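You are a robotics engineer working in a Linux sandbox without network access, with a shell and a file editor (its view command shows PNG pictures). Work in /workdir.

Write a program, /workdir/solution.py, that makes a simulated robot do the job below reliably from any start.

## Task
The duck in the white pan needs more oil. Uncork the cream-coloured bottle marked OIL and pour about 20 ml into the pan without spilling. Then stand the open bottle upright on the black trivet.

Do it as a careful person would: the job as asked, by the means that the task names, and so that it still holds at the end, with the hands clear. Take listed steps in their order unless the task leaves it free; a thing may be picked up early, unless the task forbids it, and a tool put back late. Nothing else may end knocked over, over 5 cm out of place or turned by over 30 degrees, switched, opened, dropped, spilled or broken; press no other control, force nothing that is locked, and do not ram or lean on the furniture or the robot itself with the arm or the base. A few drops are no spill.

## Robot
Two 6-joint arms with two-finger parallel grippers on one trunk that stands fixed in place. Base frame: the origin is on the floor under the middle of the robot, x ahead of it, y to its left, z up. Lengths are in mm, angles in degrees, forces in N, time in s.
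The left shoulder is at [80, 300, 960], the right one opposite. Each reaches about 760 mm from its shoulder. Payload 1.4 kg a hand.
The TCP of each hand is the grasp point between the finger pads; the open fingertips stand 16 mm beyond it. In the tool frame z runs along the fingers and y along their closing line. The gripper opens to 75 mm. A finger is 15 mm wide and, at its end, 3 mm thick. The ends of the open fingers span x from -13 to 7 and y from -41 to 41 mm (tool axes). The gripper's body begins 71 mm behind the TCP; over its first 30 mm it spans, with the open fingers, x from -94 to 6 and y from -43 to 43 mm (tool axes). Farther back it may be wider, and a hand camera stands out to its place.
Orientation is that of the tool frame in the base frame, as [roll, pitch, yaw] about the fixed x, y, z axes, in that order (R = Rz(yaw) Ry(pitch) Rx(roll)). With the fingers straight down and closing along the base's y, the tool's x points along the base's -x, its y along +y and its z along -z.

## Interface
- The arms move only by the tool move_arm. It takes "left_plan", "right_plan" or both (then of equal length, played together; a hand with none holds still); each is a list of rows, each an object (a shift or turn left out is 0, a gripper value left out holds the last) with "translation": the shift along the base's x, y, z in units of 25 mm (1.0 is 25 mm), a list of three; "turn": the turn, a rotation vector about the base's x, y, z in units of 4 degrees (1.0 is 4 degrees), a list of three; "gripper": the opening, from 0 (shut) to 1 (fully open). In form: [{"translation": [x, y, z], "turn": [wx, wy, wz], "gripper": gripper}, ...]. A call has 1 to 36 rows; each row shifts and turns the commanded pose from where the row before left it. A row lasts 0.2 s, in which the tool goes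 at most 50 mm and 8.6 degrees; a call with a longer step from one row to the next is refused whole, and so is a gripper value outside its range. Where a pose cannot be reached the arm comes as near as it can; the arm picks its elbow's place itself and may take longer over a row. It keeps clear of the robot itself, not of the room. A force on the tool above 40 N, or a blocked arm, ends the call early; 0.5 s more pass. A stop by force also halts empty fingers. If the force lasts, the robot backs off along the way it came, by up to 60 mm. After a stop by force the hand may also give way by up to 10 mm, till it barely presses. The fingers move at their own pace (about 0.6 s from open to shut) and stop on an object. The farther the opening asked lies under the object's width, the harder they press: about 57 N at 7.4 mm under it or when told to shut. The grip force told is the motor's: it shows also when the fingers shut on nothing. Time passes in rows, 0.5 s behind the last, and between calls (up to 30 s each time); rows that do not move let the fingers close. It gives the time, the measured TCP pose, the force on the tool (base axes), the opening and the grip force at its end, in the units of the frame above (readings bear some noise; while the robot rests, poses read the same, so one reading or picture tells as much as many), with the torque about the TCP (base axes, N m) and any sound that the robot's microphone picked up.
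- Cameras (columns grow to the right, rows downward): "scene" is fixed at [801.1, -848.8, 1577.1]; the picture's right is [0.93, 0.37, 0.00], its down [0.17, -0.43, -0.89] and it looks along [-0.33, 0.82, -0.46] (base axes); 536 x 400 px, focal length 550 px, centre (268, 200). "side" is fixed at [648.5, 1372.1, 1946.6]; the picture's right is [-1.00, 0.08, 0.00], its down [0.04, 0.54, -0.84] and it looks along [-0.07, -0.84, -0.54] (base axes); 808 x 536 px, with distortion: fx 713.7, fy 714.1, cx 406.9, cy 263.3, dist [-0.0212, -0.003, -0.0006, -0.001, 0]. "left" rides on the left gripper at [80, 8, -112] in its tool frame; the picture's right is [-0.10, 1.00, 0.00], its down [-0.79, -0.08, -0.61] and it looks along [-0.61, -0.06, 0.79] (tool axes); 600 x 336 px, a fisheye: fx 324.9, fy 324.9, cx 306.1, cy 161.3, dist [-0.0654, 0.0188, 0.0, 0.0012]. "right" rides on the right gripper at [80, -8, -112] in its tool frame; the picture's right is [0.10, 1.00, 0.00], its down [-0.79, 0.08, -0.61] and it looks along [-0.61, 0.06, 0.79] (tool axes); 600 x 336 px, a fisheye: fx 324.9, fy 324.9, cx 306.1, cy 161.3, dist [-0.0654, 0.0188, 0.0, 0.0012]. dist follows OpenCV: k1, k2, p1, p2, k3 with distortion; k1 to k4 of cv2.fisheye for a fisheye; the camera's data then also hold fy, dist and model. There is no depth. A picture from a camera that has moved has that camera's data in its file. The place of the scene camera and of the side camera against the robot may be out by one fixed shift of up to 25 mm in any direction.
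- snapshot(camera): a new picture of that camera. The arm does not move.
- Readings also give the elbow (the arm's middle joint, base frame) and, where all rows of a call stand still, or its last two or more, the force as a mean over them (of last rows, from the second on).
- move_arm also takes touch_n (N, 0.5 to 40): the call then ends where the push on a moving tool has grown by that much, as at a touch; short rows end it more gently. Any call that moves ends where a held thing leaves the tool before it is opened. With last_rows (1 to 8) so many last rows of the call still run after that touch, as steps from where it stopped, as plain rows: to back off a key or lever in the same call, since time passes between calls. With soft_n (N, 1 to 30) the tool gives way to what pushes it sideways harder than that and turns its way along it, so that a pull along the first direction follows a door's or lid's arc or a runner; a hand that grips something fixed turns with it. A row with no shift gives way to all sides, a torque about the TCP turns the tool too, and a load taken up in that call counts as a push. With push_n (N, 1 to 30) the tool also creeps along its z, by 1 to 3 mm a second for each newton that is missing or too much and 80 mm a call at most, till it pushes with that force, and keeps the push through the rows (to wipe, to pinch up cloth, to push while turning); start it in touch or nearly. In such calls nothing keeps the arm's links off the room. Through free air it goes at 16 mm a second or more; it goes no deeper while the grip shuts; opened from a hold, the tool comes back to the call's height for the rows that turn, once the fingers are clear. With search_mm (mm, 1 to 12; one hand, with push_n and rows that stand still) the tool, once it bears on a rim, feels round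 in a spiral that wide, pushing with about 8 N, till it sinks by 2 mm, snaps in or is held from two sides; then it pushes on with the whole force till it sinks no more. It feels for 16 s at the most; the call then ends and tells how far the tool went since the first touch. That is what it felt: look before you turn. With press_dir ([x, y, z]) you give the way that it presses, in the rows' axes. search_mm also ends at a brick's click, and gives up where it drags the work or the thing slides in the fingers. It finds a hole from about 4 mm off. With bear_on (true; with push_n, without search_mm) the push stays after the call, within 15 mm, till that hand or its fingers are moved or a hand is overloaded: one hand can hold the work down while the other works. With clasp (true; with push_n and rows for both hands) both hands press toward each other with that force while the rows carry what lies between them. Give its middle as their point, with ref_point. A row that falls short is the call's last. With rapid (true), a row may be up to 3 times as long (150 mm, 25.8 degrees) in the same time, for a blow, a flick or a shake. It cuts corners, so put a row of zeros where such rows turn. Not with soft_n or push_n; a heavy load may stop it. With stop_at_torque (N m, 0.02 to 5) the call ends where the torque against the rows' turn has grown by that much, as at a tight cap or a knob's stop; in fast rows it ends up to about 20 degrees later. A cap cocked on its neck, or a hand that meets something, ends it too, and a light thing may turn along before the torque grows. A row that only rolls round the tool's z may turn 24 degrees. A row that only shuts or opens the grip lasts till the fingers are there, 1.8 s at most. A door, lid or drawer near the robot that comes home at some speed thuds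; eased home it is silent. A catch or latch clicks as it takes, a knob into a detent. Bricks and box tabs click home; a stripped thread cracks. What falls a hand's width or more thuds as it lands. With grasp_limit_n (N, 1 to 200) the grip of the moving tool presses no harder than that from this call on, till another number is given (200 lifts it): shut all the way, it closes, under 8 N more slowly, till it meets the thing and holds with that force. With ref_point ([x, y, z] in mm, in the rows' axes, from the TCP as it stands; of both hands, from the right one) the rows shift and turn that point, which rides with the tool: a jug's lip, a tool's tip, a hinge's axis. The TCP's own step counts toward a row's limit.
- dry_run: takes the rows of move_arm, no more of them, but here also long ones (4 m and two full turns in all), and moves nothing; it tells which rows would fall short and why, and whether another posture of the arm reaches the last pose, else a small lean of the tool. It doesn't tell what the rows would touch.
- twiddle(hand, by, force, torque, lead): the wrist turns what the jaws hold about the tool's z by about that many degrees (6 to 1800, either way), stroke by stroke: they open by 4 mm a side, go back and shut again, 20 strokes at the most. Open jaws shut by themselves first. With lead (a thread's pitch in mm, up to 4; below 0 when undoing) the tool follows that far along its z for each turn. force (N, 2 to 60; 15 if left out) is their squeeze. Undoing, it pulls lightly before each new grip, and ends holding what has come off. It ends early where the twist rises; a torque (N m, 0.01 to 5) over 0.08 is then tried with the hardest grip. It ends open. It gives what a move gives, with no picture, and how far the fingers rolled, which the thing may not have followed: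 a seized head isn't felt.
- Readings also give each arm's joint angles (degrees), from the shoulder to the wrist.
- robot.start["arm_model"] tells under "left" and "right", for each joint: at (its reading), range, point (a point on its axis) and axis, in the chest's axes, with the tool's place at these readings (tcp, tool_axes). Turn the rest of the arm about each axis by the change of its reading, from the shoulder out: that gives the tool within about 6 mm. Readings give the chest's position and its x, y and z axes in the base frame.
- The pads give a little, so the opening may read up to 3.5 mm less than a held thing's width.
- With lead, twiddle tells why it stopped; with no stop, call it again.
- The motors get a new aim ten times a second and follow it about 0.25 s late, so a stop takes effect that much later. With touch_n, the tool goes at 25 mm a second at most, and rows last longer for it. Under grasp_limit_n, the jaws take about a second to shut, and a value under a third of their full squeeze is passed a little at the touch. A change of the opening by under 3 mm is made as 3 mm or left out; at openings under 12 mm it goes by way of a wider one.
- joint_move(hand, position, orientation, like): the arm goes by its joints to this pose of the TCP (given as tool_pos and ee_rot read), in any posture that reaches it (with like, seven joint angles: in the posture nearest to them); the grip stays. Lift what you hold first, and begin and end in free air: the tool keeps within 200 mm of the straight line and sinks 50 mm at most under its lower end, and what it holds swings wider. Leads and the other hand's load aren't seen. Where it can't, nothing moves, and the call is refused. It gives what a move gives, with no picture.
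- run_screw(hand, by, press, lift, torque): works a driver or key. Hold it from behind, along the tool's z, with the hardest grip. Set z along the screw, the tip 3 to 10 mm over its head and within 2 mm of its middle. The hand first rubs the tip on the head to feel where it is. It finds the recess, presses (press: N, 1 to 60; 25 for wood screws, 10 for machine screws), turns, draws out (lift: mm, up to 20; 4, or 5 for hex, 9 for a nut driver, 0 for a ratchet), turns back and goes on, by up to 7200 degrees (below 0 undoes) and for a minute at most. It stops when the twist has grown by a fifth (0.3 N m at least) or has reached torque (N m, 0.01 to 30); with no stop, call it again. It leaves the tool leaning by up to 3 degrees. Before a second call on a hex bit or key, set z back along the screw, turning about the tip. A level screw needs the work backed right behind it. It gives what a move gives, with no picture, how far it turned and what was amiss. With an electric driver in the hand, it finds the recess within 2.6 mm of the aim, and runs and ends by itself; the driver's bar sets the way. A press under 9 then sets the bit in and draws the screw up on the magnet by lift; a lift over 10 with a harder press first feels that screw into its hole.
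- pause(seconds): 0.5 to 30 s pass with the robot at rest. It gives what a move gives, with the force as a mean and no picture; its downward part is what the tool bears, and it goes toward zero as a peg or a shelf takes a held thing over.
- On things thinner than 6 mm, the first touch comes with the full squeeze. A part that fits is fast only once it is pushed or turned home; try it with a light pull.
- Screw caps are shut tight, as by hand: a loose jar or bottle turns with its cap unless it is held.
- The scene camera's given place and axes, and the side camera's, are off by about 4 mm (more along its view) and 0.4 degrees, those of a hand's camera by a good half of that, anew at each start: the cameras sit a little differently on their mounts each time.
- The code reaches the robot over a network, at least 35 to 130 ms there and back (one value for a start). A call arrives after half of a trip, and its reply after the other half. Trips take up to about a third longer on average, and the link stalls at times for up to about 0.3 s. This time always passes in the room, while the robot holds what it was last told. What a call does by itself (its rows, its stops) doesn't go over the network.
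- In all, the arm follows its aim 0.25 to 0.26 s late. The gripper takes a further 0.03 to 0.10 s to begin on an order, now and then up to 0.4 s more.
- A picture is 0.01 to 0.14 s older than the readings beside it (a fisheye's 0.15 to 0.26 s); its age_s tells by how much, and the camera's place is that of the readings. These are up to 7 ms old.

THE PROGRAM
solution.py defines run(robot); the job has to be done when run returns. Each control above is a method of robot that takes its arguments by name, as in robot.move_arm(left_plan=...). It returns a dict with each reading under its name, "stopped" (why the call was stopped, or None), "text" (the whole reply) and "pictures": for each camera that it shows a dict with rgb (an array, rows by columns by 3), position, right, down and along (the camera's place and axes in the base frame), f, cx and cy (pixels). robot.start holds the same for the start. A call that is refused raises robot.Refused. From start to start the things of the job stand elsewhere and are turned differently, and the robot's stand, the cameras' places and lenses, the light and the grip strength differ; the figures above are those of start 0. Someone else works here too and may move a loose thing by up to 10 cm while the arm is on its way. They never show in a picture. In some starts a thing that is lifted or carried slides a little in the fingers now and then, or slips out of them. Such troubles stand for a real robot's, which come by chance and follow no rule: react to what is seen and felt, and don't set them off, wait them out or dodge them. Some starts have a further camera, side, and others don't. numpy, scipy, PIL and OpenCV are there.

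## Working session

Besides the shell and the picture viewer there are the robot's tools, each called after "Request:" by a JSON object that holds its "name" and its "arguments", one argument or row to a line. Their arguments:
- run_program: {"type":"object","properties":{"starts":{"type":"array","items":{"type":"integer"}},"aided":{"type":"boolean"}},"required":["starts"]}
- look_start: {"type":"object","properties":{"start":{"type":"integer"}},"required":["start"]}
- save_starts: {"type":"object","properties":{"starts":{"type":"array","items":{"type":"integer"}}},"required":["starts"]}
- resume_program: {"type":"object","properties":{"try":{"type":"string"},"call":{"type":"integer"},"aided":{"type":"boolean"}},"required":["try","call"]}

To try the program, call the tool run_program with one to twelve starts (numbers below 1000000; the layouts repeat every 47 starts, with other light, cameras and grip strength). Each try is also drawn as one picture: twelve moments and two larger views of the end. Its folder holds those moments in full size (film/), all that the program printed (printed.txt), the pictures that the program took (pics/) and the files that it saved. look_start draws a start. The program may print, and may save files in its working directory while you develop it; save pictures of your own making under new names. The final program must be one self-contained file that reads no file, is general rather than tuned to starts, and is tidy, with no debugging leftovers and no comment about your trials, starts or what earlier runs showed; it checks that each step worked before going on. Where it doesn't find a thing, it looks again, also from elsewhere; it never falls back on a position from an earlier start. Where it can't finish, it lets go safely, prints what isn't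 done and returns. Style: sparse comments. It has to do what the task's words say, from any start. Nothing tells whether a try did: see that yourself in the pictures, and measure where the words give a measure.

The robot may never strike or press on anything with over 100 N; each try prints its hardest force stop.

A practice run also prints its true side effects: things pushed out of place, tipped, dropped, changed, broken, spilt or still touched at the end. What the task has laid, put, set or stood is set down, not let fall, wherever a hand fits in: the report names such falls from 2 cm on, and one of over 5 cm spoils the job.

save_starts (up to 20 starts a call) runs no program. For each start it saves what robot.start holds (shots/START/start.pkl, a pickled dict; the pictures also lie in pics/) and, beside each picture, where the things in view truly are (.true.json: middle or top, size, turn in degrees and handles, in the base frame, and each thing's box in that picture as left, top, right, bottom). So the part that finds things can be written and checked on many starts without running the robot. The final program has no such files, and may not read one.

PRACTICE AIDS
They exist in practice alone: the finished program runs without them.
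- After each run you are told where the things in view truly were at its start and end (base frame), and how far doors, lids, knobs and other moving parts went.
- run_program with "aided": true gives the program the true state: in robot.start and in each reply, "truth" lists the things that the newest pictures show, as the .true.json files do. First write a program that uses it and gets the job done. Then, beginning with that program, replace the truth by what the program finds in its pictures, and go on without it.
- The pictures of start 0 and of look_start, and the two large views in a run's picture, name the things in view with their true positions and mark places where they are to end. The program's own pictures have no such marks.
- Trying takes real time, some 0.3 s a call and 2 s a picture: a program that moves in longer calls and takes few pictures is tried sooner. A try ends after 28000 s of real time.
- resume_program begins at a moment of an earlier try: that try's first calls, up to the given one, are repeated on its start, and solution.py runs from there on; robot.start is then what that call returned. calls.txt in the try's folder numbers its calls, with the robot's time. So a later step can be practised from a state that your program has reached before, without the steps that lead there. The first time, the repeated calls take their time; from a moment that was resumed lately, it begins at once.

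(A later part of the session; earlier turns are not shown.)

Request:
{"name": "resume_program", "arguments": {
  "try": "077_start1018",
  "call": 93
}}

```text
start 1018: the program ran to its end; ended at 152 s after 10 calls; force stops 0; side effects: spilled 97 ml or g; oil is still touched; something was spilt; picture: runs/086_start1018/film.png
truly, at the start (base frame, mm): oil bottle middle [501.0, -173.0, 976.0], turned 82.0 degrees; shallow casserole pan middle [820.0, -210.0, 934.0], turned -90.0 degrees; trivet top [472.0, -9.0, 918.0], turned 147.0 degrees; cork stopper middle [501.0, -173.0, 1055.0], turned 82.0 degrees; trivet middle [472.0, -9.0, 909.0], turned 147.0 degrees; middle zone key middle [674.0, -295.0, 905.0], slid to -0.0 (shut 0.0, open 2.0); right zone key middle [674.0, -350.0, 905.0], slid to -0.0 (shut 0.0, open 2.0); left zone key middle [674.0, -240.0, 905.0], slid to -0.0 (shut 0.0, open 2.0); plus key middle [674.0, -175.0, 905.0], slid to -0.0 (shut 0.0, open 2.0); minus key middle [674.0, -135.0, 905.0], slid to -0.0 (shut 0.0, open 2.0); top drawer unit drawer middle [690.0, 250.0, 777.0], slid to 0.0 (shut 0.0, open 635.0); duck piece middle [715.0, -236.0, 921.0], turned -90.0 degrees; hob power key middle [674.0, -90.0, 905.0], slid to -0.0 (shut 0.0, open 2.0); duck piece middle [730.0, -290.0, 921.0], turned -90.0 degrees; top pan drawer unit pan drawer middle [689.0, -450.0, 776.0], slid to 0.0 (shut 0.0, open 635.0); duck piece middle [735.0, -207.0, 919.0], turned -90.0 degrees
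truly, at the end (base frame, mm): oil bottle middle [506.0, -232.0, 1085.0], turned 87.0 degrees; shallow casserole pan middle [820.0, -210.0, 934.0], turned -90.0 degrees; trivet top [472.0, -9.0, 918.0], turned 147.0 degrees; left zone key middle [674.0, -240.0, 905.0], slid to -0.0 (shut 0.0, open 2.0); cork stopper middle [474.0, 197.0, 913.0], turned -103.0 degrees; plus key middle [674.0, -175.0, 905.0], slid to -0.0 (shut 0.0, open 2.0); middle zone key middle [674.0, -295.0, 905.0], slid to -0.0 (shut 0.0, open 2.0); minus key middle [674.0, -135.0, 905.0], slid to -0.0 (shut 0.0, open 2.0); duck piece middle [715.0, -236.0, 921.0], turned -90.0 degrees; right zone key middle [674.0, -350.0, 905.0], slid to -0.0 (shut 0.0, open 2.0); trivet middle [472.0, -9.0, 909.0], turned 147.0 degrees; duck piece middle [718.0, -146.0, 924.0], turned -90.0 degrees; duck piece middle [735.0, -207.0, 919.0], turned -90.0 degrees; duck piece middle [730.0, -290.0, 921.0], turned -90.0 degrees; hob power key middle [674.0, -90.0, 905.0], slid to -0.0 (shut 0.0, open 2.0); duck piece middle [740.0, -254.0, 923.0], turned -90.0 degrees
truly, parts that move: middle zone key slides from 0 (shut) to 2 (open) mm: -0 at the start, -0 to -0 on the way, -0 at the end; right zone key slides from 0 (shut) to 2 (open) mm: -0 at the start, -0 to -0 on the way, -0 at the end; left zone key slides from 0 (shut) to 2 (open) mm: -0 at the start, -0 to -0 on the way, -0 at the end; plus key slides from 0 (shut) to 2 (open) mm: -0 at the start, -0 to -0 on the way, -0 at the end; minus key slides from 0 (shut) to 2 (open) mm: -0 at the start, -0 to -0 on the way, -0 at the end; top drawer unit drawer slides from 0 (shut) to 635 (open) mm: 0 at the start, 0 to 0 on the way, 0 at the end; hob power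 key slides from 0 (shut) to 2 (open) mm: -0 at the start, -0 to -0 on the way, -0 at the end; top pan drawer unit pan drawer slides from 0 (shut) to 635 (open) mm: 0 at the start, 0 to 0 on the way, 0 at the end
48.6 [ 500.  -231.1 1015.2]
```

Request:
{"name": "resume_program", "arguments": {
  "try": "077_start1018",
  "call": 305
}}

```text
start 1018: the program ran to its end; ended at 234 s after 10 calls; force stops 0; side effects: spilled 84 ml or g; oil is still touched; something was spilt; picture: runs/087_start1018/film.png
truly, at the start (base frame, mm): oil bottle middle [501.0, -173.0, 976.0], turned 82.0 degrees; shallow casserole pan middle [820.0, -210.0, 934.0], turned -90.0 degrees; trivet top [472.0, -9.0, 918.0], turned 147.0 degrees; cork stopper middle [501.0, -173.0, 1055.0], turned 82.0 degrees; trivet middle [472.0, -9.0, 909.0], turned 147.0 degrees; middle zone key middle [674.0, -295.0, 905.0], slid to -0.0 (shut 0.0, open 2.0); right zone key middle [674.0, -350.0, 905.0], slid to -0.0 (shut 0.0, open 2.0); left zone key middle [674.0, -240.0, 905.0], slid to -0.0 (shut 0.0, open 2.0); plus key middle [674.0, -175.0, 905.0], slid to -0.0 (shut 0.0, open 2.0); minus key middle [674.0, -135.0, 905.0], slid to -0.0 (shut 0.0, open 2.0); top drawer unit drawer middle [690.0, 250.0, 777.0], slid to 0.0 (shut 0.0, open 635.0); duck piece middle [715.0, -236.0, 921.0], turned -90.0 degrees; hob power key middle [674.0, -90.0, 905.0], slid to -0.0 (shut 0.0, open 2.0); duck piece middle [730.0, -290.0, 921.0], turned -90.0 degrees; top pan drawer unit pan drawer middle [689.0, -450.0, 776.0], slid to 0.0 (shut 0.0, open 635.0); duck piece middle [735.0, -207.0, 919.0], turned -90.0 degrees
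truly, at the end (base frame, mm): oil bottle middle [502.0, -228.0, 1080.0], turned 84.0 degrees; shallow casserole pan middle [820.0, -210.0, 934.0], turned -90.0 degrees; trivet top [472.0, -9.0, 918.0], turned 147.0 degrees; left zone key middle [674.0, -240.0, 905.0], slid to -0.0 (shut 0.0, open 2.0); cork stopper middle [474.0, 197.0, 913.0], turned -103.0 degrees; plus key middle [674.0, -175.0, 905.0], slid to -0.0 (shut 0.0, open 2.0); middle zone key middle [674.0, -295.0, 905.0], slid to -0.0 (shut 0.0, open 2.0); minus key middle [674.0, -135.0, 905.0], slid to -0.0 (shut 0.0, open 2.0); duck piece middle [715.0, -236.0, 921.0], turned -90.0 degrees; trivet middle [472.0, -9.0, 909.0], turned 147.0 degrees; right zone key middle [674.0, -350.0, 905.0], slid to -0.0 (shut 0.0, open 2.0); duck piece middle [718.0, -146.0, 924.0], turned -90.0 degrees; hob power key middle [674.0, -90.0, 905.0], slid to -0.0 (shut 0.0, open 2.0); duck piece middle [735.0, -207.0, 919.0], turned -90.0 degrees; duck piece middle [730.0, -290.0, 921.0], turned -90.0 degrees; duck piece middle [740.0, -254.0, 923.0], turned -90.0 degrees
truly, parts that move: middle zone key slides from 0 (shut) to 2 (open) mm: -0 at the start, -0 to -0 on the way, -0 at the end; right zone key slides from 0 (shut) to 2 (open) mm: -0 at the start, -0 to -0 on the way, -0 at the end; left zone key slides from 0 (shut) to 2 (open) mm: -0 at the start, -0 to -0 on the way, -0 at the end; plus key slides from 0 (shut) to 2 (open) mm: -0 at the start, -0 to -0 on the way, -0 at the end; minus key slides from 0 (shut) to 2 (open) mm: -0 at the start, -0 to -0 on the way, -0 at the end; top drawer unit drawer slides from 0 (shut) to 635 (open) mm: 0 at the start, 0 to 0 on the way, 0 at the end; hob power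 key slides from 0 (shut) to 2 (open) mm: -0 at the start, -0 to -0 on the way, -0 at the end; top pan drawer unit pan drawer slides from 0 (shut) to 635 (open) mm: 0 at the start, 0 to 0 on the way, 0 at the end
48.3 [ 494.8 -228.2 1008.3]
```

Request:
{"name": "resume_program", "arguments": {
  "try": "077_start1020",
  "call": 76
}}

```text
start 1020: the program ran to its end; ended at 131 s after 10 calls; force stops 0; side effects: spilled 84 ml or g; oil is still touched; something was spilt; picture: runs/088_start1020/film.png
truly, at the start (base frame, mm): oil bottle middle [429.0, -200.0, 976.0], turned 85.0 degrees; shallow casserole pan middle [820.0, -210.0, 934.0], turned -90.0 degrees; trivet top [490.0, -19.0, 918.0], turned 127.0 degrees; cork stopper middle [429.0, -200.0, 1055.0], turned 85.0 degrees; trivet middle [490.0, -19.0, 909.0], turned 127.0 degrees; middle zone key middle [674.0, -295.0, 905.0], slid to -0.0 (shut 0.0, open 2.0); right zone key middle [674.0, -350.0, 905.0], slid to -0.0 (shut 0.0, open 2.0); left zone key middle [674.0, -240.0, 905.0], slid to -0.0 (shut 0.0, open 2.0); plus key middle [674.0, -175.0, 905.0], slid to -0.0 (shut 0.0, open 2.0); top drawer unit drawer middle [690.0, 250.0, 777.0], slid to 0.0 (shut 0.0, open 635.0); minus key middle [674.0, -135.0, 905.0], slid to -0.0 (shut 0.0, open 2.0); duck piece middle [715.0, -236.0, 921.0], turned -90.0 degrees; top pan drawer unit pan drawer middle [689.0, -450.0, 776.0], slid to 0.0 (shut 0.0, open 635.0); duck piece middle [730.0, -290.0, 921.0], turned -90.0 degrees; hob power key middle [674.0, -90.0, 905.0], slid to -0.0 (shut 0.0, open 2.0); duck piece middle [735.0, -207.0, 919.0], turned -90.0 degrees
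truly, at the end (base frame, mm): oil bottle middle [501.0, -226.0, 1097.0], turned 86.0 degrees; shallow casserole pan middle [820.0, -210.0, 934.0], turned -90.0 degrees; trivet top [490.0, -19.0, 918.0], turned 127.0 degrees; cork stopper middle [495.0, 182.0, 913.0], turned -103.0 degrees; left zone key middle [674.0, -240.0, 905.0], slid to -0.0 (shut 0.0, open 2.0); plus key middle [674.0, -175.0, 905.0], slid to -0.0 (shut 0.0, open 2.0); middle zone key middle [674.0, -295.0, 905.0], slid to -0.0 (shut 0.0, open 2.0); trivet middle [490.0, -19.0, 909.0], turned 127.0 degrees; minus key middle [674.0, -135.0, 905.0], slid to -0.0 (shut 0.0, open 2.0); duck piece middle [715.0, -236.0, 921.0], turned -90.0 degrees; right zone key middle [674.0, -350.0, 905.0], slid to -0.0 (shut 0.0, open 2.0); duck piece middle [718.0, -146.0, 924.0], turned -90.0 degrees; hob power key middle [674.0, -90.0, 905.0], slid to -0.0 (shut 0.0, open 2.0); duck piece middle [735.0, -207.0, 919.0], turned -90.0 degrees; duck piece middle [730.0, -290.0, 921.0], turned -90.0 degrees; duck piece middle [740.0, -254.0, 923.0], turned -90.0 degrees
truly, parts that move: middle zone key slides from 0 (shut) to 2 (open) mm: -0 at the start, -0 to -0 on the way, -0 at the end; right zone key slides from 0 (shut) to 2 (open) mm: -0 at the start, -0 to -0 on the way, -0 at the end; left zone key slides from 0 (shut) to 2 (open) mm: -0 at the start, -0 to -0 on the way, -0 at the end; plus key slides from 0 (shut) to 2 (open) mm: -0 at the start, -0 to -0 on the way, -0 at the end; top drawer unit drawer slides from 0 (shut) to 635 (open) mm: 0 at the start, 0 to 0 on the way, 0 at the end; minus key slides from 0 (shut) to 2 (open) mm: -0 at the start, -0 to -0 on the way, -0 at the end; top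 pan drawer unit pan drawer slides from 0 (shut) to 635 (open) mm: 0 at the start, 0 to 0 on the way, 0 at the end; hob power key slides from 0 (shut) to 2 (open) mm: -0 at the start, -0 to -0 on the way, -0 at the end
48.5 [ 500.3 -230.9 1010.7]
```

Request:
{"name": "resume_program", "arguments": {
  "try": "077_start1020",
  "call": 264
}}

```text
start 1020: the program ran to its end; ended at 202 s after 10 calls; force stops 0; side effects: spilled 65 ml or g; oil is still touched; something was spilt; picture: runs/089_start1020/film.png
truly, at the start (base frame, mm): oil bottle middle [429.0, -200.0, 976.0], turned 85.0 degrees; shallow casserole pan middle [820.0, -210.0, 934.0], turned -90.0 degrees; trivet top [490.0, -19.0, 918.0], turned 127.0 degrees; cork stopper middle [429.0, -200.0, 1055.0], turned 85.0 degrees; trivet middle [490.0, -19.0, 909.0], turned 127.0 degrees; middle zone key middle [674.0, -295.0, 905.0], slid to -0.0 (shut 0.0, open 2.0); right zone key middle [674.0, -350.0, 905.0], slid to -0.0 (shut 0.0, open 2.0); left zone key middle [674.0, -240.0, 905.0], slid to -0.0 (shut 0.0, open 2.0); plus key middle [674.0, -175.0, 905.0], slid to -0.0 (shut 0.0, open 2.0); top drawer unit drawer middle [690.0, 250.0, 777.0], slid to 0.0 (shut 0.0, open 635.0); minus key middle [674.0, -135.0, 905.0], slid to -0.0 (shut 0.0, open 2.0); duck piece middle [715.0, -236.0, 921.0], turned -90.0 degrees; top pan drawer unit pan drawer middle [689.0, -450.0, 776.0], slid to 0.0 (shut 0.0, open 635.0); duck piece middle [730.0, -290.0, 921.0], turned -90.0 degrees; hob power key middle [674.0, -90.0, 905.0], slid to -0.0 (shut 0.0, open 2.0); duck piece middle [735.0, -207.0, 919.0], turned -90.0 degrees
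truly, at the end (base frame, mm): oil bottle middle [497.0, -227.0, 1097.0], turned 83.0 degrees; shallow casserole pan middle [820.0, -210.0, 934.0], turned -90.0 degrees; trivet top [490.0, -19.0, 918.0], turned 127.0 degrees; cork stopper middle [495.0, 182.0, 913.0], turned -103.0 degrees; left zone key middle [674.0, -240.0, 905.0], slid to -0.0 (shut 0.0, open 2.0); plus key middle [674.0, -175.0, 905.0], slid to -0.0 (shut 0.0, open 2.0); middle zone key middle [674.0, -295.0, 905.0], slid to -0.0 (shut 0.0, open 2.0); trivet middle [490.0, -19.0, 909.0], turned 127.0 degrees; minus key middle [674.0, -135.0, 905.0], slid to -0.0 (shut 0.0, open 2.0); duck piece middle [715.0, -236.0, 921.0], turned -90.0 degrees; right zone key middle [674.0, -350.0, 905.0], slid to -0.0 (shut 0.0, open 2.0); duck piece middle [718.0, -146.0, 924.0], turned -90.0 degrees; hob power key middle [674.0, -90.0, 905.0], slid to -0.0 (shut 0.0, open 2.0); duck piece middle [735.0, -207.0, 919.0], turned -90.0 degrees; duck piece middle [730.0, -290.0, 921.0], turned -90.0 degrees; duck piece middle [740.0, -254.0, 923.0], turned -90.0 degrees
truly, parts that move: middle zone key slides from 0 (shut) to 2 (open) mm: -0 at the start, -0 to -0 on the way, -0 at the end; right zone key slides from 0 (shut) to 2 (open) mm: -0 at the start, -0 to -0 on the way, -0 at the end; left zone key slides from 0 (shut) to 2 (open) mm: -0 at the start, -0 to -0 on the way, -0 at the end; plus key slides from 0 (shut) to 2 (open) mm: -0 at the start, -0 to -0 on the way, -0 at the end; top drawer unit drawer slides from 0 (shut) to 635 (open) mm: 0 at the start, 0 to 0 on the way, 0 at the end; minus key slides from 0 (shut) to 2 (open) mm: -0 at the start, -0 to -0 on the way, -0 at the end; top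 pan drawer unit pan drawer slides from 0 (shut) to 635 (open) mm: 0 at the start, 0 to 0 on the way, 0 at the end; hob power key slides from 0 (shut) to 2 (open) mm: -0 at the start, -0 to -0 on the way, -0 at the end
48.5 [ 494.7 -230.4 1009.5]
```

Request:
{"name": "resume_program", "arguments": {
  "try": "077_start1021",
  "call": 75
}}

```text
start 1021: the program ran to its end; ended at 133 s after 10 calls; force stops 0; side effects: spilled 79 ml or g; oil is still touched; something was spilt; picture: runs/090_start1021/film.png
truly, at the start (base frame, mm): oil bottle middle [393.0, -119.0, 976.0], turned 109.0 degrees; shallow casserole pan middle [770.0, -60.0, 934.0], turned -90.0 degrees; trivet top [419.0, 214.0, 918.0], turned -81.0 degrees; trivet middle [419.0, 214.0, 909.0], turned -81.0 degrees; cork stopper middle [393.0, -119.0, 1055.0], turned 109.0 degrees; hob power key middle [624.0, 60.0, 905.0], slid to -0.0 (shut 0.0, open 2.0); top drawer unit drawer middle [640.0, 400.0, 777.0], slid to 0.0 (shut 0.0, open 635.0); slotted turner middle [758.0, 267.0, 916.0], turned -2.0 degrees; steel mixing bowl middle [715.0, 450.0, 950.0], turned -90.0 degrees
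truly, at the end (base frame, mm): oil bottle middle [502.0, -224.0, 1106.0], turned 100.0 degrees; shallow casserole pan middle [770.0, -60.0, 934.0], turned -90.0 degrees; trivet top [419.0, 214.0, 918.0], turned -81.0 degrees; right zone key middle [624.0, -200.0, 905.0], slid to -0.0 (shut 0.0, open 2.0); middle zone key middle [624.0, -145.0, 905.0], slid to -0.0 (shut 0.0, open 2.0); left zone key middle [624.0, -90.0, 905.0], slid to -0.0 (shut 0.0, open 2.0); duck piece middle [704.0, -158.0, 924.0], turned -90.0 degrees; trivet middle [419.0, 214.0, 909.0], turned -81.0 degrees; duck piece middle [665.0, -86.0, 921.0], turned -90.0 degrees; duck piece middle [690.0, -104.0, 923.0], turned -90.0 degrees; duck piece middle [704.0, -120.0, 920.0], turned -90.0 degrees; duck piece middle [728.0, -144.0, 922.0], turned -90.0 degrees; cork stopper middle [420.0, 417.0, 913.0], turned -74.0 degrees; plus key middle [624.0, -25.0, 905.0], slid to -0.0 (shut 0.0, open 2.0); duck piece middle [685.0, -57.0, 919.0], turned -90.0 degrees; duck piece middle [709.0, -73.0, 918.0], turned -90.0 degrees
truly, parts that move: hob power key slides from 0 (shut) to 2 (open) mm: -0 at the start, -0 to -0 on the way, -0 at the end; top drawer unit drawer slides from 0 (shut) to 635 (open) mm: 0 at the start, 0 to 0 on the way, 0 at the end; right zone key slides from 0 (shut) to 2 (open) mm: -0 at the start, -0 to -0 on the way, -0 at the end; middle zone key slides from 0 (shut) to 2 (open) mm: -0 at the start, -0 to -0 on the way, -0 at the end; left zone key slides from 0 (shut) to 2 (open) mm: -0 at the start, -0 to -0 on the way, -0 at the end; plus key slides from 0 (shut) to 2 (open) mm: -0 at the start, -0 to -0 on the way, -0 at the end; minus key slides from 0 (shut) to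 2 (open) mm: -0 at the start, -0 to -0 on the way, -0 at the end; top pan drawer unit pan drawer slides from 0 (shut) to 635 (open) mm: 0 at the start, 0 to 0 on the way, 0 at the end
48.3 [ 501.6 -228.1 1020.2]
```

Request:
{"name": "resume_program", "arguments": {
  "try": "077_start1021",
  "call": 299
}}

```text
start 1021: the program ran to its end; ended at 220 s after 10 calls; force stops 0; side effects: spilled 60 ml or g; oil is still touched; something was spilt; picture: runs/091_start1021/film.png
truly, at the start (base frame, mm): oil bottle middle [393.0, -119.0, 976.0], turned 109.0 degrees; shallow casserole pan middle [770.0, -60.0, 934.0], turned -90.0 degrees; trivet top [419.0, 214.0, 918.0], turned -81.0 degrees; trivet middle [419.0, 214.0, 909.0], turned -81.0 degrees; cork stopper middle [393.0, -119.0, 1055.0], turned 109.0 degrees; hob power key middle [624.0, 60.0, 905.0], slid to -0.0 (shut 0.0, open 2.0); top drawer unit drawer middle [640.0, 400.0, 777.0], slid to 0.0 (shut 0.0, open 635.0); slotted turner middle [758.0, 267.0, 916.0], turned -2.0 degrees; steel mixing bowl middle [715.0, 450.0, 950.0], turned -90.0 degrees
truly, at the end (base frame, mm): oil bottle middle [498.0, -226.0, 1102.0], turned 98.0 degrees; shallow casserole pan middle [770.0, -60.0, 934.0], turned -90.0 degrees; trivet top [419.0, 214.0, 918.0], turned -81.0 degrees; right zone key middle [624.0, -200.0, 905.0], slid to -0.0 (shut 0.0, open 2.0); middle zone key middle [624.0, -145.0, 905.0], slid to -0.0 (shut 0.0, open 2.0); left zone key middle [624.0, -90.0, 905.0], slid to -0.0 (shut 0.0, open 2.0); trivet middle [419.0, 214.0, 909.0], turned -81.0 degrees; duck piece middle [665.0, -86.0, 921.0], turned -90.0 degrees; duck piece middle [690.0,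 -104.0, 923.0], turned -90.0 degrees; duck piece middle [704.0, -120.0, 920.0], turned -90.0 degrees; duck piece middle [728.0, -144.0, 922.0], turned -90.0 degrees; cork stopper middle [420.0, 417.0, 913.0], turned -74.0 degrees; plus key middle [624.0, -25.0, 905.0], slid to -0.0 (shut 0.0, open 2.0); duck piece middle [685.0, -57.0, 919.0], turned -90.0 degrees; duck piece middle [709.0, -73.0, 918.0], turned -90.0 degrees; spoon rest middle [743.0, -275.0, 915.0], turned -89.0 degrees
truly, parts that move: hob power key slides from 0 (shut) to 2 (open) mm: -0 at the start, -0 to -0 on the way, -0 at the end; top drawer unit drawer slides from 0 (shut) to 635 (open) mm: 0 at the start, 0 to 0 on the way, 0 at the end; plus key slides from 0 (shut) to 2 (open) mm: -0 at the start, -0 to -0 on the way, -0 at the end; top pan drawer unit pan drawer slides from 0 (shut) to 635 (open) mm: 0 at the start, 0 to 0 on the way, 0 at the end; minus key slides from 0 (shut) to 2 (open) mm: -0 at the start, -0 to -0 on the way, -0 at the end; right zone key slides from 0 (shut) to 2 (open) mm: -0 at the start, -0 to -0 on the way, -0 at the end; middle zone key slides from 0 (shut) to 2 (open) mm: -0 at the start, -0 to -0 on the way, -0 at the end; left zone key slides from 0 (shut) to 2 (open) mm: -0 at the start, -0 to -0 on the way, -0 at the end
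48.3 [ 495.3 -229.3 1017.8]
```

Request:
{"name": "resume_program", "arguments": {
  "try": "077_start1022",
  "call": 69
}}

```text
start 1022: the program ran to its end; ended at 112 s after 10 calls; force stops 0; side effects: spilled 88 ml or g; oil is still touched; something was spilt; picture: runs/092_start1022/film.png
truly, at the start (base frame, mm): oil bottle middle [408.0, -40.0, 976.0], turned -123.0 degrees; shallow casserole pan middle [770.0, -60.0, 934.0], turned -90.0 degrees; trivet top [445.0, 139.0, 918.0], turned 101.0 degrees; trivet middle [445.0, 139.0, 909.0], turned 101.0 degrees; cork stopper middle [408.0, -40.0, 1055.0], turned -123.0 degrees; hob power key middle [624.0, 60.0, 905.0], slid to -0.0 (shut 0.0, open 2.0); top drawer unit drawer middle [640.0, 400.0, 777.0], slid to 0.0 (shut 0.0, open 635.0); slotted turner middle [758.0, 267.0, 916.0], turned -2.0 degrees; minus key middle [624.0, 15.0, 905.0], slid to -0.0 (shut 0.0, open 2.0); steel mixing bowl middle [715.0, 450.0, 950.0], turned -90.0 degrees
truly, at the end (base frame, mm): oil bottle middle [506.0, -223.0, 1093.0], turned -171.0 degrees; shallow casserole pan middle [770.0, -60.0, 934.0], turned -90.0 degrees; trivet top [445.0, 139.0, 918.0], turned 101.0 degrees; right zone key middle [624.0, -200.0, 905.0], slid to -0.0 (shut 0.0, open 2.0); middle zone key middle [624.0, -145.0, 905.0], slid to -0.0 (shut 0.0, open 2.0); duck piece middle [680.0, -140.0, 921.0], turned -90.0 degrees; left zone key middle [624.0, -90.0, 905.0], slid to -0.0 (shut 0.0, open 2.0); duck piece middle [704.0, -158.0, 924.0], turned -90.0 degrees; duck piece middle [665.0, -86.0, 921.0], turned -90.0 degrees; trivet middle [445.0, 139.0, 909.0], turned 101.0 degrees; duck piece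 middle [690.0, -104.0, 923.0], turned -90.0 degrees; duck piece middle [720.0, -168.0, 921.0], turned -90.0 degrees; duck piece middle [704.0, -120.0, 920.0], turned -90.0 degrees; cork stopper middle [468.0, 351.0, 913.0], turned 6.0 degrees; duck piece middle [728.0, -144.0, 922.0], turned -90.0 degrees; plus key middle [624.0, -25.0, 905.0], slid to -0.0 (shut 0.0, open 2.0)
truly, parts that move: hob power key slides from 0 (shut) to 2 (open) mm: -0 at the start, -0 to -0 on the way, -0 at the end; top drawer unit drawer slides from 0 (shut) to 635 (open) mm: 0 at the start, 0 to 0 on the way, 0 at the end; minus key slides from 0 (shut) to 2 (open) mm: -0 at the start, -0 to -0 on the way, -0 at the end; middle zone key slides from 0 (shut) to 2 (open) mm: -0 at the start, -0 to -0 on the way, -0 at the end; left zone key slides from 0 (shut) to 2 (open) mm: -0 at the start, -0 to -0 on the way, -0 at the end; right zone key slides from 0 (shut) to 2 (open) mm: -0 at the start, -0 to -0 on the way, -0 at the end; plus key slides from 0 (shut) to 2 (open) mm: -0 at the start, -0 to -0 on the way, -0 at the end
42.6 [ 499.9 -225.8 1020. ]
```

Request:
{"name": "resume_program", "arguments": {
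  "try": "077_start1022",
  "call": 233
}}

```text
start 1022: the program ran to its end; ended at 170 s after 10 calls; force stops 0; side effects: spilled 70 ml or g; oil is still touched; something was spilt; picture: runs/093_start1022/film.png
truly, at the start (base frame, mm): oil bottle middle [408.0, -40.0, 976.0], turned -123.0 degrees; shallow casserole pan middle [770.0, -60.0, 934.0], turned -90.0 degrees; trivet top [445.0, 139.0, 918.0], turned 101.0 degrees; trivet middle [445.0, 139.0, 909.0], turned 101.0 degrees; cork stopper middle [408.0, -40.0, 1055.0], turned -123.0 degrees; hob power key middle [624.0, 60.0, 905.0], slid to -0.0 (shut 0.0, open 2.0); top drawer unit drawer middle [640.0, 400.0, 777.0], slid to 0.0 (shut 0.0, open 635.0); slotted turner middle [758.0, 267.0, 916.0], turned -2.0 degrees; minus key middle [624.0, 15.0, 905.0], slid to -0.0 (shut 0.0, open 2.0); steel mixing bowl middle [715.0, 450.0, 950.0], turned -90.0 degrees
truly, at the end (base frame, mm): oil bottle middle [500.0, -230.0, 1091.0], turned -174.0 degrees; shallow casserole pan middle [770.0, -60.0, 934.0], turned -90.0 degrees; trivet top [445.0, 139.0, 918.0], turned 101.0 degrees; right zone key middle [624.0, -200.0, 905.0], slid to -0.0 (shut 0.0, open 2.0); middle zone key middle [624.0, -145.0, 905.0], slid to -0.0 (shut 0.0, open 2.0); duck piece middle [680.0, -140.0, 921.0], turned -90.0 degrees; left zone key middle [624.0, -90.0, 905.0], slid to -0.0 (shut 0.0, open 2.0); duck piece middle [704.0, -158.0, 924.0], turned -90.0 degrees; trivet middle [445.0, 139.0, 909.0], turned 101.0 degrees; duck piece middle [665.0, -86.0, 921.0], turned -90.0 degrees; duck piece middle [690.0, -104.0, 923.0], turned -90.0 degrees; duck piece middle [720.0, -168.0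, 921.0], turned -90.0 degrees; cork stopper middle [468.0, 351.0, 913.0], turned 6.0 degrees; duck piece middle [704.0, -120.0, 920.0], turned -90.0 degrees; duck piece middle [728.0, -144.0, 922.0], turned -90.0 degrees; plus key middle [624.0, -25.0, 905.0], slid to -0.0 (shut 0.0, open 2.0)
truly, parts that move: hob power key slides from 0 (shut) to 2 (open) mm: -0 at the start, -0 to -0 on the way, -0 at the end; top drawer unit drawer slides from 0 (shut) to 635 (open) mm: 0 at the start, 0 to 0 on the way, 0 at the end; minus key slides from 0 (shut) to 2 (open) mm: -0 at the start, -0 to -0 on the way, -0 at the end; right zone key slides from 0 (shut) to 2 (open) mm: -0 at the start, -0 to -0 on the way, -0 at the end; middle zone key slides from 0 (shut) to 2 (open) mm: -0 at the start, -0 to -0 on the way, -0 at the end; left zone key slides from 0 (shut) to 2 (open) mm: -0 at the start, -0 to -0 on the way, -0 at the end; plus key slides from 0 (shut) to 2 (open) mm: -0 at the start, -0 to -0 on the way, -0 at the end; top pan drawer unit pan drawer slides from 0 (shut) to 635 (open) mm: 0 at the start, 0 to 0 on the way, 0 at the end
42.6 [ 494.1 -231.5 1019.8]
```

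Request:
{"name": "resume_program", "arguments": {
  "try": "077_start1023",
  "call": 68
}}

```text
start 1023: the program ran to its end; ended at 118 s after 10 calls; force stops 0; side effects: spilled 80 ml or g; oil is still touched; something was spilt; picture: runs/094_start1023/film.png
truly, at the start (base frame, mm): oil bottle middle [426.0, -131.0, 976.0], turned 23.0 degrees; shallow casserole pan middle [770.0, -60.0, 934.0], turned -90.0 degrees; trivet top [450.0, 193.0, 918.0], turned 164.0 degrees; trivet middle [450.0, 193.0, 909.0], turned 164.0 degrees; cork stopper middle [426.0, -131.0, 1055.0], turned 23.0 degrees; hob power key middle [624.0, 60.0, 905.0], slid to -0.0 (shut 0.0, open 2.0); top drawer unit drawer middle [640.0, 400.0, 777.0], slid to 0.0 (shut 0.0, open 635.0); slotted turner middle [758.0, 267.0, 916.0], turned -2.0 degrees; steel mixing bowl middle [715.0, 450.0, 950.0], turned -90.0 degrees; minus key middle [624.0, 15.0, 905.0], slid to -0.0 (shut 0.0, open 2.0)
truly, at the end (base frame, mm): oil bottle middle [506.0, -225.0, 1091.0], turned 12.0 degrees; shallow casserole pan middle [770.0, -60.0, 934.0], turned -90.0 degrees; trivet top [450.0, 193.0, 918.0], turned 164.0 degrees; right zone key middle [624.0, -200.0, 905.0], slid to -0.0 (shut 0.0, open 2.0); middle zone key middle [624.0, -145.0, 905.0], slid to -0.0 (shut 0.0, open 2.0); duck piece middle [680.0, -140.0, 921.0], turned -90.0 degrees; left zone key middle [624.0, -90.0, 905.0], slid to -0.0 (shut 0.0, open 2.0); duck piece middle [704.0, -158.0, 924.0], turned -90.0 degrees; duck piece middle [665.0, -86.0, 921.0], turned -90.0 degrees; trivet middle [450.0, 193.0, 909.0], turned 164.0 degrees; duck piece middle [690.0, -104.0, 923.0], turned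 -90.0 degrees; duck piece middle [720.0, -168.0, 921.0], turned -90.0 degrees; duck piece middle [704.0, -120.0, 920.0], turned -90.0 degrees; duck piece middle [728.0, -144.0, 922.0], turned -90.0 degrees; plus key middle [624.0, -25.0, 905.0], slid to -0.0 (shut 0.0, open 2.0); duck piece middle [685.0, -57.0, 919.0], turned -90.0 degrees
truly, parts that move: hob power key slides from 0 (shut) to 2 (open) mm: -0 at the start, -0 to -0 on the way, -0 at the end; top drawer unit drawer slides from 0 (shut) to 635 (open) mm: 0 at the start, 0 to 0 on the way, 0 at the end; minus key slides from 0 (shut) to 2 (open) mm: -0 at the start, -0 to -0 on the way, -0 at the end; right zone key slides from 0 (shut) to 2 (open) mm: -0 at the start, -0 to -0 on the way, -0 at the end; middle zone key slides from 0 (shut) to 2 (open) mm: -0 at the start, -0 to -0 on the way, -0 at the end; left zone key slides from 0 (shut) to 2 (open) mm: -0 at the start, -0 to -0 on the way, -0 at the end; plus key slides from 0 (shut) to 2 (open) mm: -0 at the start, -0 to -0 on the way, -0 at the end
42.8 [ 500.2 -227.5 1018.4]
```

Request:
{"name": "resume_program", "arguments": {
  "try": "077_start1023",
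  "call": 292
}}

```text
start 1023: the program ran to its end; ended at 196 s after 10 calls; force stops 0; side effects: spilled 61 ml or g; oil is still touched; something was spilt; picture: runs/095_start1023/film.png
truly, at the start (base frame, mm): oil bottle middle [426.0, -131.0, 976.0], turned 23.0 degrees; shallow casserole pan middle [770.0, -60.0, 934.0], turned -90.0 degrees; trivet top [450.0, 193.0, 918.0], turned 164.0 degrees; trivet middle [450.0, 193.0, 909.0], turned 164.0 degrees; cork stopper middle [426.0, -131.0, 1055.0], turned 23.0 degrees; hob power key middle [624.0, 60.0, 905.0], slid to -0.0 (shut 0.0, open 2.0); top drawer unit drawer middle [640.0, 400.0, 777.0], slid to 0.0 (shut 0.0, open 635.0); slotted turner middle [758.0, 267.0, 916.0], turned -2.0 degrees; steel mixing bowl middle [715.0, 450.0, 950.0], turned -90.0 degrees; minus key middle [624.0, 15.0, 905.0], slid to -0.0 (shut 0.0, open 2.0)
truly, at the end (base frame, mm): oil bottle middle [498.0, -227.0, 1092.0], turned 11.0 degrees; shallow casserole pan middle [770.0, -60.0, 934.0], turned -90.0 degrees; trivet top [450.0, 193.0, 918.0], turned 164.0 degrees; right zone key middle [624.0, -200.0, 905.0], slid to -0.0 (shut 0.0, open 2.0); middle zone key middle [624.0, -145.0, 905.0], slid to -0.0 (shut 0.0, open 2.0); left zone key middle [624.0, -90.0, 905.0], slid to -0.0 (shut 0.0, open 2.0); duck piece middle [680.0, -140.0, 921.0], turned -90.0 degrees; trivet middle [450.0, 193.0, 909.0], turned 164.0 degrees; duck piece middle [704.0, -158.0, 924.0], turned -90.0 degrees; duck piece middle [665.0, -86.0, 921.0], turned -90.0 degrees; duck piece middle [690.0, -104.0, 923.0], turned -90.0 degrees; duck piece middle [720.0, -168.0, 921.0], turned -90.0 degrees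; duck piece middle [704.0, -120.0, 920.0], turned -90.0 degrees; duck piece middle [728.0, -144.0, 922.0], turned -90.0 degrees; cork stopper middle [467.0, 398.0, 913.0], turned -165.0 degrees; plus key middle [624.0, -25.0, 905.0], slid to -0.0 (shut 0.0, open 2.0)
truly, parts that move: hob power key slides from 0 (shut) to 2 (open) mm: -0 at the start, -0 to -0 on the way, -0 at the end; top drawer unit drawer slides from 0 (shut) to 635 (open) mm: 0 at the start, 0 to 0 on the way, 0 at the end; minus key slides from 0 (shut) to 2 (open) mm: -0 at the start, -0 to -0 on the way, -0 at the end; middle zone key slides from 0 (shut) to 2 (open) mm: -0 at the start, -0 to -0 on the way, -0 at the end; right zone key slides from 0 (shut) to 2 (open) mm: -0 at the start, -0 to -0 on the way, -0 at the end; plus key slides from 0 (shut) to 2 (open) mm: -0 at the start, -0 to -0 on the way, -0 at the end; top pan drawer unit pan drawer slides from 0 (shut) to 635 (open) mm: 0 at the start, 0 to 0 on the way, 0 at the end; left zone key slides from 0 (shut) to 2 (open) mm: -0 at the start, -0 to -0 on the way, -0 at the end
42.8 [ 494.8 -229.  1018.8]
```

Request:
{"name": "resume_program", "arguments": {
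  "try": "077_start1024",
  "call": 81
}}

```text
start 1024: the program ran to its end; ended at 135 s after 10 calls; force stops 0; side effects: spilled 101 ml or g; oil is still touched; something was spilt; picture: runs/096_start1024/film.png
truly, at the start (base frame, mm): oil bottle middle [486.0, -66.0, 976.0], turned 179.0 degrees; shallow casserole pan middle [770.0, -60.0, 934.0], turned -90.0 degrees; trivet top [422.0, 216.0, 918.0], turned -169.0 degrees; trivet middle [422.0, 216.0, 909.0], turned -169.0 degrees; cork stopper middle [486.0, -66.0, 1055.0], turned 179.0 degrees; hob power key middle [624.0, 60.0, 905.0], slid to -0.0 (shut 0.0, open 2.0); top drawer unit drawer middle [640.0, 400.0, 777.0], slid to 0.0 (shut 0.0, open 635.0); slotted turner middle [758.0, 267.0, 916.0], turned -2.0 degrees; steel mixing bowl middle [715.0, 450.0, 950.0], turned -90.0 degrees; minus key middle [624.0, 15.0, 905.0], slid to -0.0 (shut 0.0, open 2.0)
truly, at the end (base frame, mm): oil bottle middle [506.0, -222.0, 1095.0], turned -170.0 degrees; shallow casserole pan middle [770.0, -60.0, 934.0], turned -90.0 degrees; trivet top [422.0, 216.0, 918.0], turned -169.0 degrees; right zone key middle [624.0, -200.0, 905.0], slid to -0.0 (shut 0.0, open 2.0); middle zone key middle [624.0, -145.0, 905.0], slid to -0.0 (shut 0.0, open 2.0); duck piece middle [680.0, -140.0, 921.0], turned -90.0 degrees; left zone key middle [624.0, -90.0, 905.0], slid to -0.0 (shut 0.0, open 2.0); duck piece middle [704.0, -158.0, 924.0], turned -90.0 degrees; duck piece middle [665.0, -86.0, 921.0], turned -90.0 degrees; trivet middle [422.0, 216.0, 909.0], turned -169.0 degrees; duck piece middle [690.0, -104.0, 923.0], turned -90.0 degrees; duck piece middle [720.0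, -168.0, 921.0], turned -90.0 degrees; duck piece middle [704.0, -120.0, 920.0], turned -90.0 degrees; duck piece middle [728.0, -144.0, 922.0], turned -90.0 degrees; plus key middle [624.0, -25.0, 905.0], slid to -0.0 (shut 0.0, open 2.0); duck piece middle [685.0, -57.0, 919.0], turned -90.0 degrees
truly, parts that move: hob power key slides from 0 (shut) to 2 (open) mm: -0 at the start, -0 to -0 on the way, -0 at the end; top drawer unit drawer slides from 0 (shut) to 635 (open) mm: 0 at the start, 0 to 0 on the way, 0 at the end; minus key slides from 0 (shut) to 2 (open) mm: -0 at the start, -0 to -0 on the way, -0 at the end; middle zone key slides from 0 (shut) to 2 (open) mm: -0 at the start, -0 to -0 on the way, -0 at the end; left zone key slides from 0 (shut) to 2 (open) mm: -0 at the start, -0 to -0 on the way, -0 at the end; right zone key slides from 0 (shut) to 2 (open) mm: -0 at the start, -0 to -0 on the way, -0 at the end; plus key slides from 0 (shut) to 2 (open) mm: -0 at the start, -0 to -0 on the way, -0 at the end
42.8 [ 498.7 -225.9 1020.9]
```

Request:
{"name": "resume_program", "arguments": {
  "try": "077_start1024",
  "call": 305
}}

```text
start 1024: the program ran to its end; ended at 222 s after 10 calls; force stops 0; side effects: spilled 85 ml or g; oil is still touched; something was spilt; picture: runs/097_start1024/film.png
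truly, at the start (base frame, mm): oil bottle middle [486.0, -66.0, 976.0], turned 179.0 degrees; shallow casserole pan middle [770.0, -60.0, 934.0], turned -90.0 degrees; trivet top [422.0, 216.0, 918.0], turned -169.0 degrees; trivet middle [422.0, 216.0, 909.0], turned -169.0 degrees; cork stopper middle [486.0, -66.0, 1055.0], turned 179.0 degrees; hob power key middle [624.0, 60.0, 905.0], slid to -0.0 (shut 0.0, open 2.0); top drawer unit drawer middle [640.0, 400.0, 777.0], slid to 0.0 (shut 0.0, open 635.0); slotted turner middle [758.0, 267.0, 916.0], turned -2.0 degrees; steel mixing bowl middle [715.0, 450.0, 950.0], turned -90.0 degrees; minus key middle [624.0, 15.0, 905.0], slid to -0.0 (shut 0.0, open 2.0)
truly, at the end (base frame, mm): oil bottle middle [502.0, -227.0, 1094.0], turned -171.0 degrees; shallow casserole pan middle [770.0, -60.0, 934.0], turned -90.0 degrees; trivet top [422.0, 216.0, 918.0], turned -169.0 degrees; right zone key middle [624.0, -200.0, 905.0], slid to -0.0 (shut 0.0, open 2.0); middle zone key middle [624.0, -145.0, 905.0], slid to -0.0 (shut 0.0, open 2.0); duck piece middle [680.0, -140.0, 921.0], turned -90.0 degrees; left zone key middle [624.0, -90.0, 905.0], slid to -0.0 (shut 0.0, open 2.0); duck piece middle [704.0, -158.0, 924.0], turned -90.0 degrees; duck piece middle [665.0, -86.0, 921.0], turned -90.0 degrees; trivet middle [422.0, 216.0, 909.0], turned -169.0 degrees; duck piece middle [690.0, -104.0, 923.0], turned -90.0 degrees; duck piece middle [720.0, -168.0, 921.0], turned -90.0 degrees; duck piece middle [704.0, -120.0, 920.0], turned -90.0 degrees; duck piece middle [728.0, -144.0, 922.0], turned -90.0 degrees; plus key middle [624.0, -25.0, 905.0], slid to -0.0 (shut 0.0, open 2.0); cork stopper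 middle [430.0, 422.0, 913.0], turned 21.0 degrees
truly, parts that move: hob power key slides from 0 (shut) to 2 (open) mm: -0 at the start, -0 to -0 on the way, -0 at the end; top drawer unit drawer slides from 0 (shut) to 635 (open) mm: 0 at the start, 0 to 0 on the way, 0 at the end; minus key slides from 0 (shut) to 2 (open) mm: -0 at the start, -0 to -0 on the way, -0 at the end; right zone key slides from 0 (shut) to 2 (open) mm: -0 at the start, -0 to -0 on the way, -0 at the end; middle zone key slides from 0 (shut) to 2 (open) mm: -0 at the start, -0 to -0 on the way, -0 at the end; left zone key slides from 0 (shut) to 2 (open) mm: -0 at the start, -0 to -0 on the way, -0 at the end; plus key slides from 0 (shut) to 2 (open) mm: -0 at the start, -0 to -0 on the way, -0 at the end
42.7 [ 495.6 -229.7 1020.1]
```

Request:
{"name": "resume_program", "arguments": {
  "try": "077_start1025",
  "call": 101
}}

```text
start 1025: the program ran to its end; ended at 162 s after 10 calls; force stops 0; side effects: spilled 84 ml or g; oil is still touched; something was spilt; picture: runs/098_start1025/film.png
truly, at the start (base frame, mm): oil bottle middle [573.0, -110.0, 976.0], turned 11.0 degrees; shallow casserole pan middle [770.0, -60.0, 934.0], turned -90.0 degrees; trivet top [478.0, 61.0, 918.0], turned -164.0 degrees; trivet middle [478.0, 61.0, 909.0], turned -164.0 degrees; hob power key middle [624.0, 60.0, 905.0], slid to -0.0 (shut 0.0, open 2.0); top drawer unit drawer middle [640.0, 400.0, 777.0], slid to 0.0 (shut 0.0, open 635.0); slotted turner middle [758.0, 267.0, 916.0], turned -2.0 degrees; steel mixing bowl middle [715.0, 450.0, 950.0], turned -90.0 degrees; minus key middle [624.0, 15.0, 905.0], slid to -0.0 (shut 0.0, open 2.0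)
truly, at the end (base frame, mm): oil bottle middle [499.0, -221.0, 1094.0], turned 9.0 degrees; shallow casserole pan middle [770.0, -60.0, 934.0], turned -90.0 degrees; trivet top [478.0, 61.0, 918.0], turned -164.0 degrees; right zone key middle [624.0, -200.0, 905.0], slid to -0.0 (shut 0.0, open 2.0); middle zone key middle [624.0, -145.0, 905.0], slid to -0.0 (shut 0.0, open 2.0); cork stopper middle [516.0, 279.0, 913.0], turned 177.0 degrees; trivet middle [478.0, 61.0, 909.0], turned -164.0 degrees; left zone key middle [624.0, -90.0, 905.0], slid to -0.0 (shut 0.0, open 2.0); duck piece middle [680.0, -140.0, 921.0], turned -90.0 degrees; duck piece middle [704.0, -158.0, 924.0], turned -90.0 degrees; duck piece middle [665.0, -86.0, 921.0], turned -90.0 degrees; duck piece middle [690.0, -104.0, 923.0], turned -90.0 degrees; duck piece middle [720.0, -168.0, 921.0], turned -90.0 degrees; duck piece middle [704.0, -120.0, 920.0], turned -90.0 degrees; duck piece middle [728.0, -144.0, 922.0], turned -90.0 degrees; plus key middle [624.0, -25.0, 905.0], slid to -0.0 (shut 0.0, open 2.0)
truly, parts that move: hob power key slides from 0 (shut) to 2 (open) mm: -0 at the start, -0 to -0 on the way, -0 at the end; top drawer unit drawer slides from 0 (shut) to 635 (open) mm: 0 at the start, 0 to 0 on the way, 0 at the end; minus key slides from 0 (shut) to 2 (open) mm: -0 at the start, -0 to -0 on the way, -0 at the end; right zone key slides from 0 (shut) to 2 (open) mm: -0 at the start, -0 to -0 on the way, -0 at the end; middle zone key slides from 0 (shut) to 2 (open) mm: -0 at the start, -0 to -0 on the way, -0 at the end; left zone key slides from 0 (shut) to 2 (open) mm: -0 at the start, -0 to -0 on the way, -0 at the end; plus key slides from 0 (shut)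 to 2 (open) mm: -0 at the start, -0 to -0 on the way, -0 at the end
42.5 [ 499.8 -224.2 1017. ]
```

Request:
{"name": "resume_program", "arguments": {
  "try": "077_start1025",
  "call": 343
}}

```text
start 1025: the program ran to its end; ended at 252 s after 10 calls; force stops 0; side effects: spilled 55 ml or g; oil is still touched; something was spilt; picture: runs/099_start1025/film.png
truly, at the start (base frame, mm): oil bottle middle [573.0, -110.0, 976.0], turned 11.0 degrees; shallow casserole pan middle [770.0, -60.0, 934.0], turned -90.0 degrees; trivet top [478.0, 61.0, 918.0], turned -164.0 degrees; trivet middle [478.0, 61.0, 909.0], turned -164.0 degrees; hob power key middle [624.0, 60.0, 905.0], slid to -0.0 (shut 0.0, open 2.0); top drawer unit drawer middle [640.0, 400.0, 777.0], slid to 0.0 (shut 0.0, open 635.0); slotted turner middle [758.0, 267.0, 916.0], turned -2.0 degrees; steel mixing bowl middle [715.0, 450.0, 950.0], turned -90.0 degrees; minus key middle [624.0, 15.0, 905.0], slid to -0.0 (shut 0.0, open 2.0)
truly, at the end (base frame, mm): oil bottle middle [492.0, -224.0, 1092.0], turned 9.0 degrees; shallow casserole pan middle [770.0, -60.0, 934.0], turned -90.0 degrees; trivet top [478.0, 61.0, 918.0], turned -164.0 degrees; right zone key middle [624.0, -200.0, 905.0], slid to -0.0 (shut 0.0, open 2.0); middle zone key middle [624.0, -145.0, 905.0], slid to -0.0 (shut 0.0, open 2.0); cork stopper middle [516.0, 279.0, 913.0], turned 177.0 degrees; trivet middle [478.0, 61.0, 909.0], turned -164.0 degrees; left zone key middle [624.0, -90.0, 905.0], slid to -0.0 (shut 0.0, open 2.0); duck piece middle [680.0, -140.0, 921.0], turned -90.0 degrees; duck piece middle [704.0, -158.0, 924.0], turned -90.0 degrees; duck piece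 middle [665.0, -86.0, 921.0], turned -90.0 degrees; duck piece middle [690.0, -104.0, 923.0], turned -90.0 degrees; duck piece middle [720.0, -168.0, 921.0], turned -90.0 degrees; duck piece middle [704.0, -120.0, 920.0], turned -90.0 degrees; duck piece middle [728.0, -144.0, 922.0], turned -90.0 degrees; plus key middle [624.0, -25.0, 905.0], slid to -0.0 (shut 0.0, open 2.0)
truly, parts that move: hob power key slides from 0 (shut) to 2 (open) mm: -0 at the start, -0 to -0 on the way, -0 at the end; top drawer unit drawer slides from 0 (shut) to 635 (open) mm: 0 at the start, 0 to 0 on the way, 0 at the end; minus key slides from 0 (shut) to 2 (open) mm: -0 at the start, -0 to -0 on the way, -0 at the end; right zone key slides from 0 (shut) to 2 (open) mm: -0 at the start, -0 to -0 on the way, -0 at the end; middle zone key slides from 0 (shut) to 2 (open) mm: -0 at the start, -0 to -0 on the way, -0 at the end; left zone key slides from 0 (shut) to 2 (open) mm: -0 at the start, -0 to -0 on the way, -0 at the end; plus key slides from 0 (shut) to 2 (open) mm: -0 at the start, -0 to -0 on the way, -0 at the end
42.5 [ 495.9 -229.  1016.3]
```

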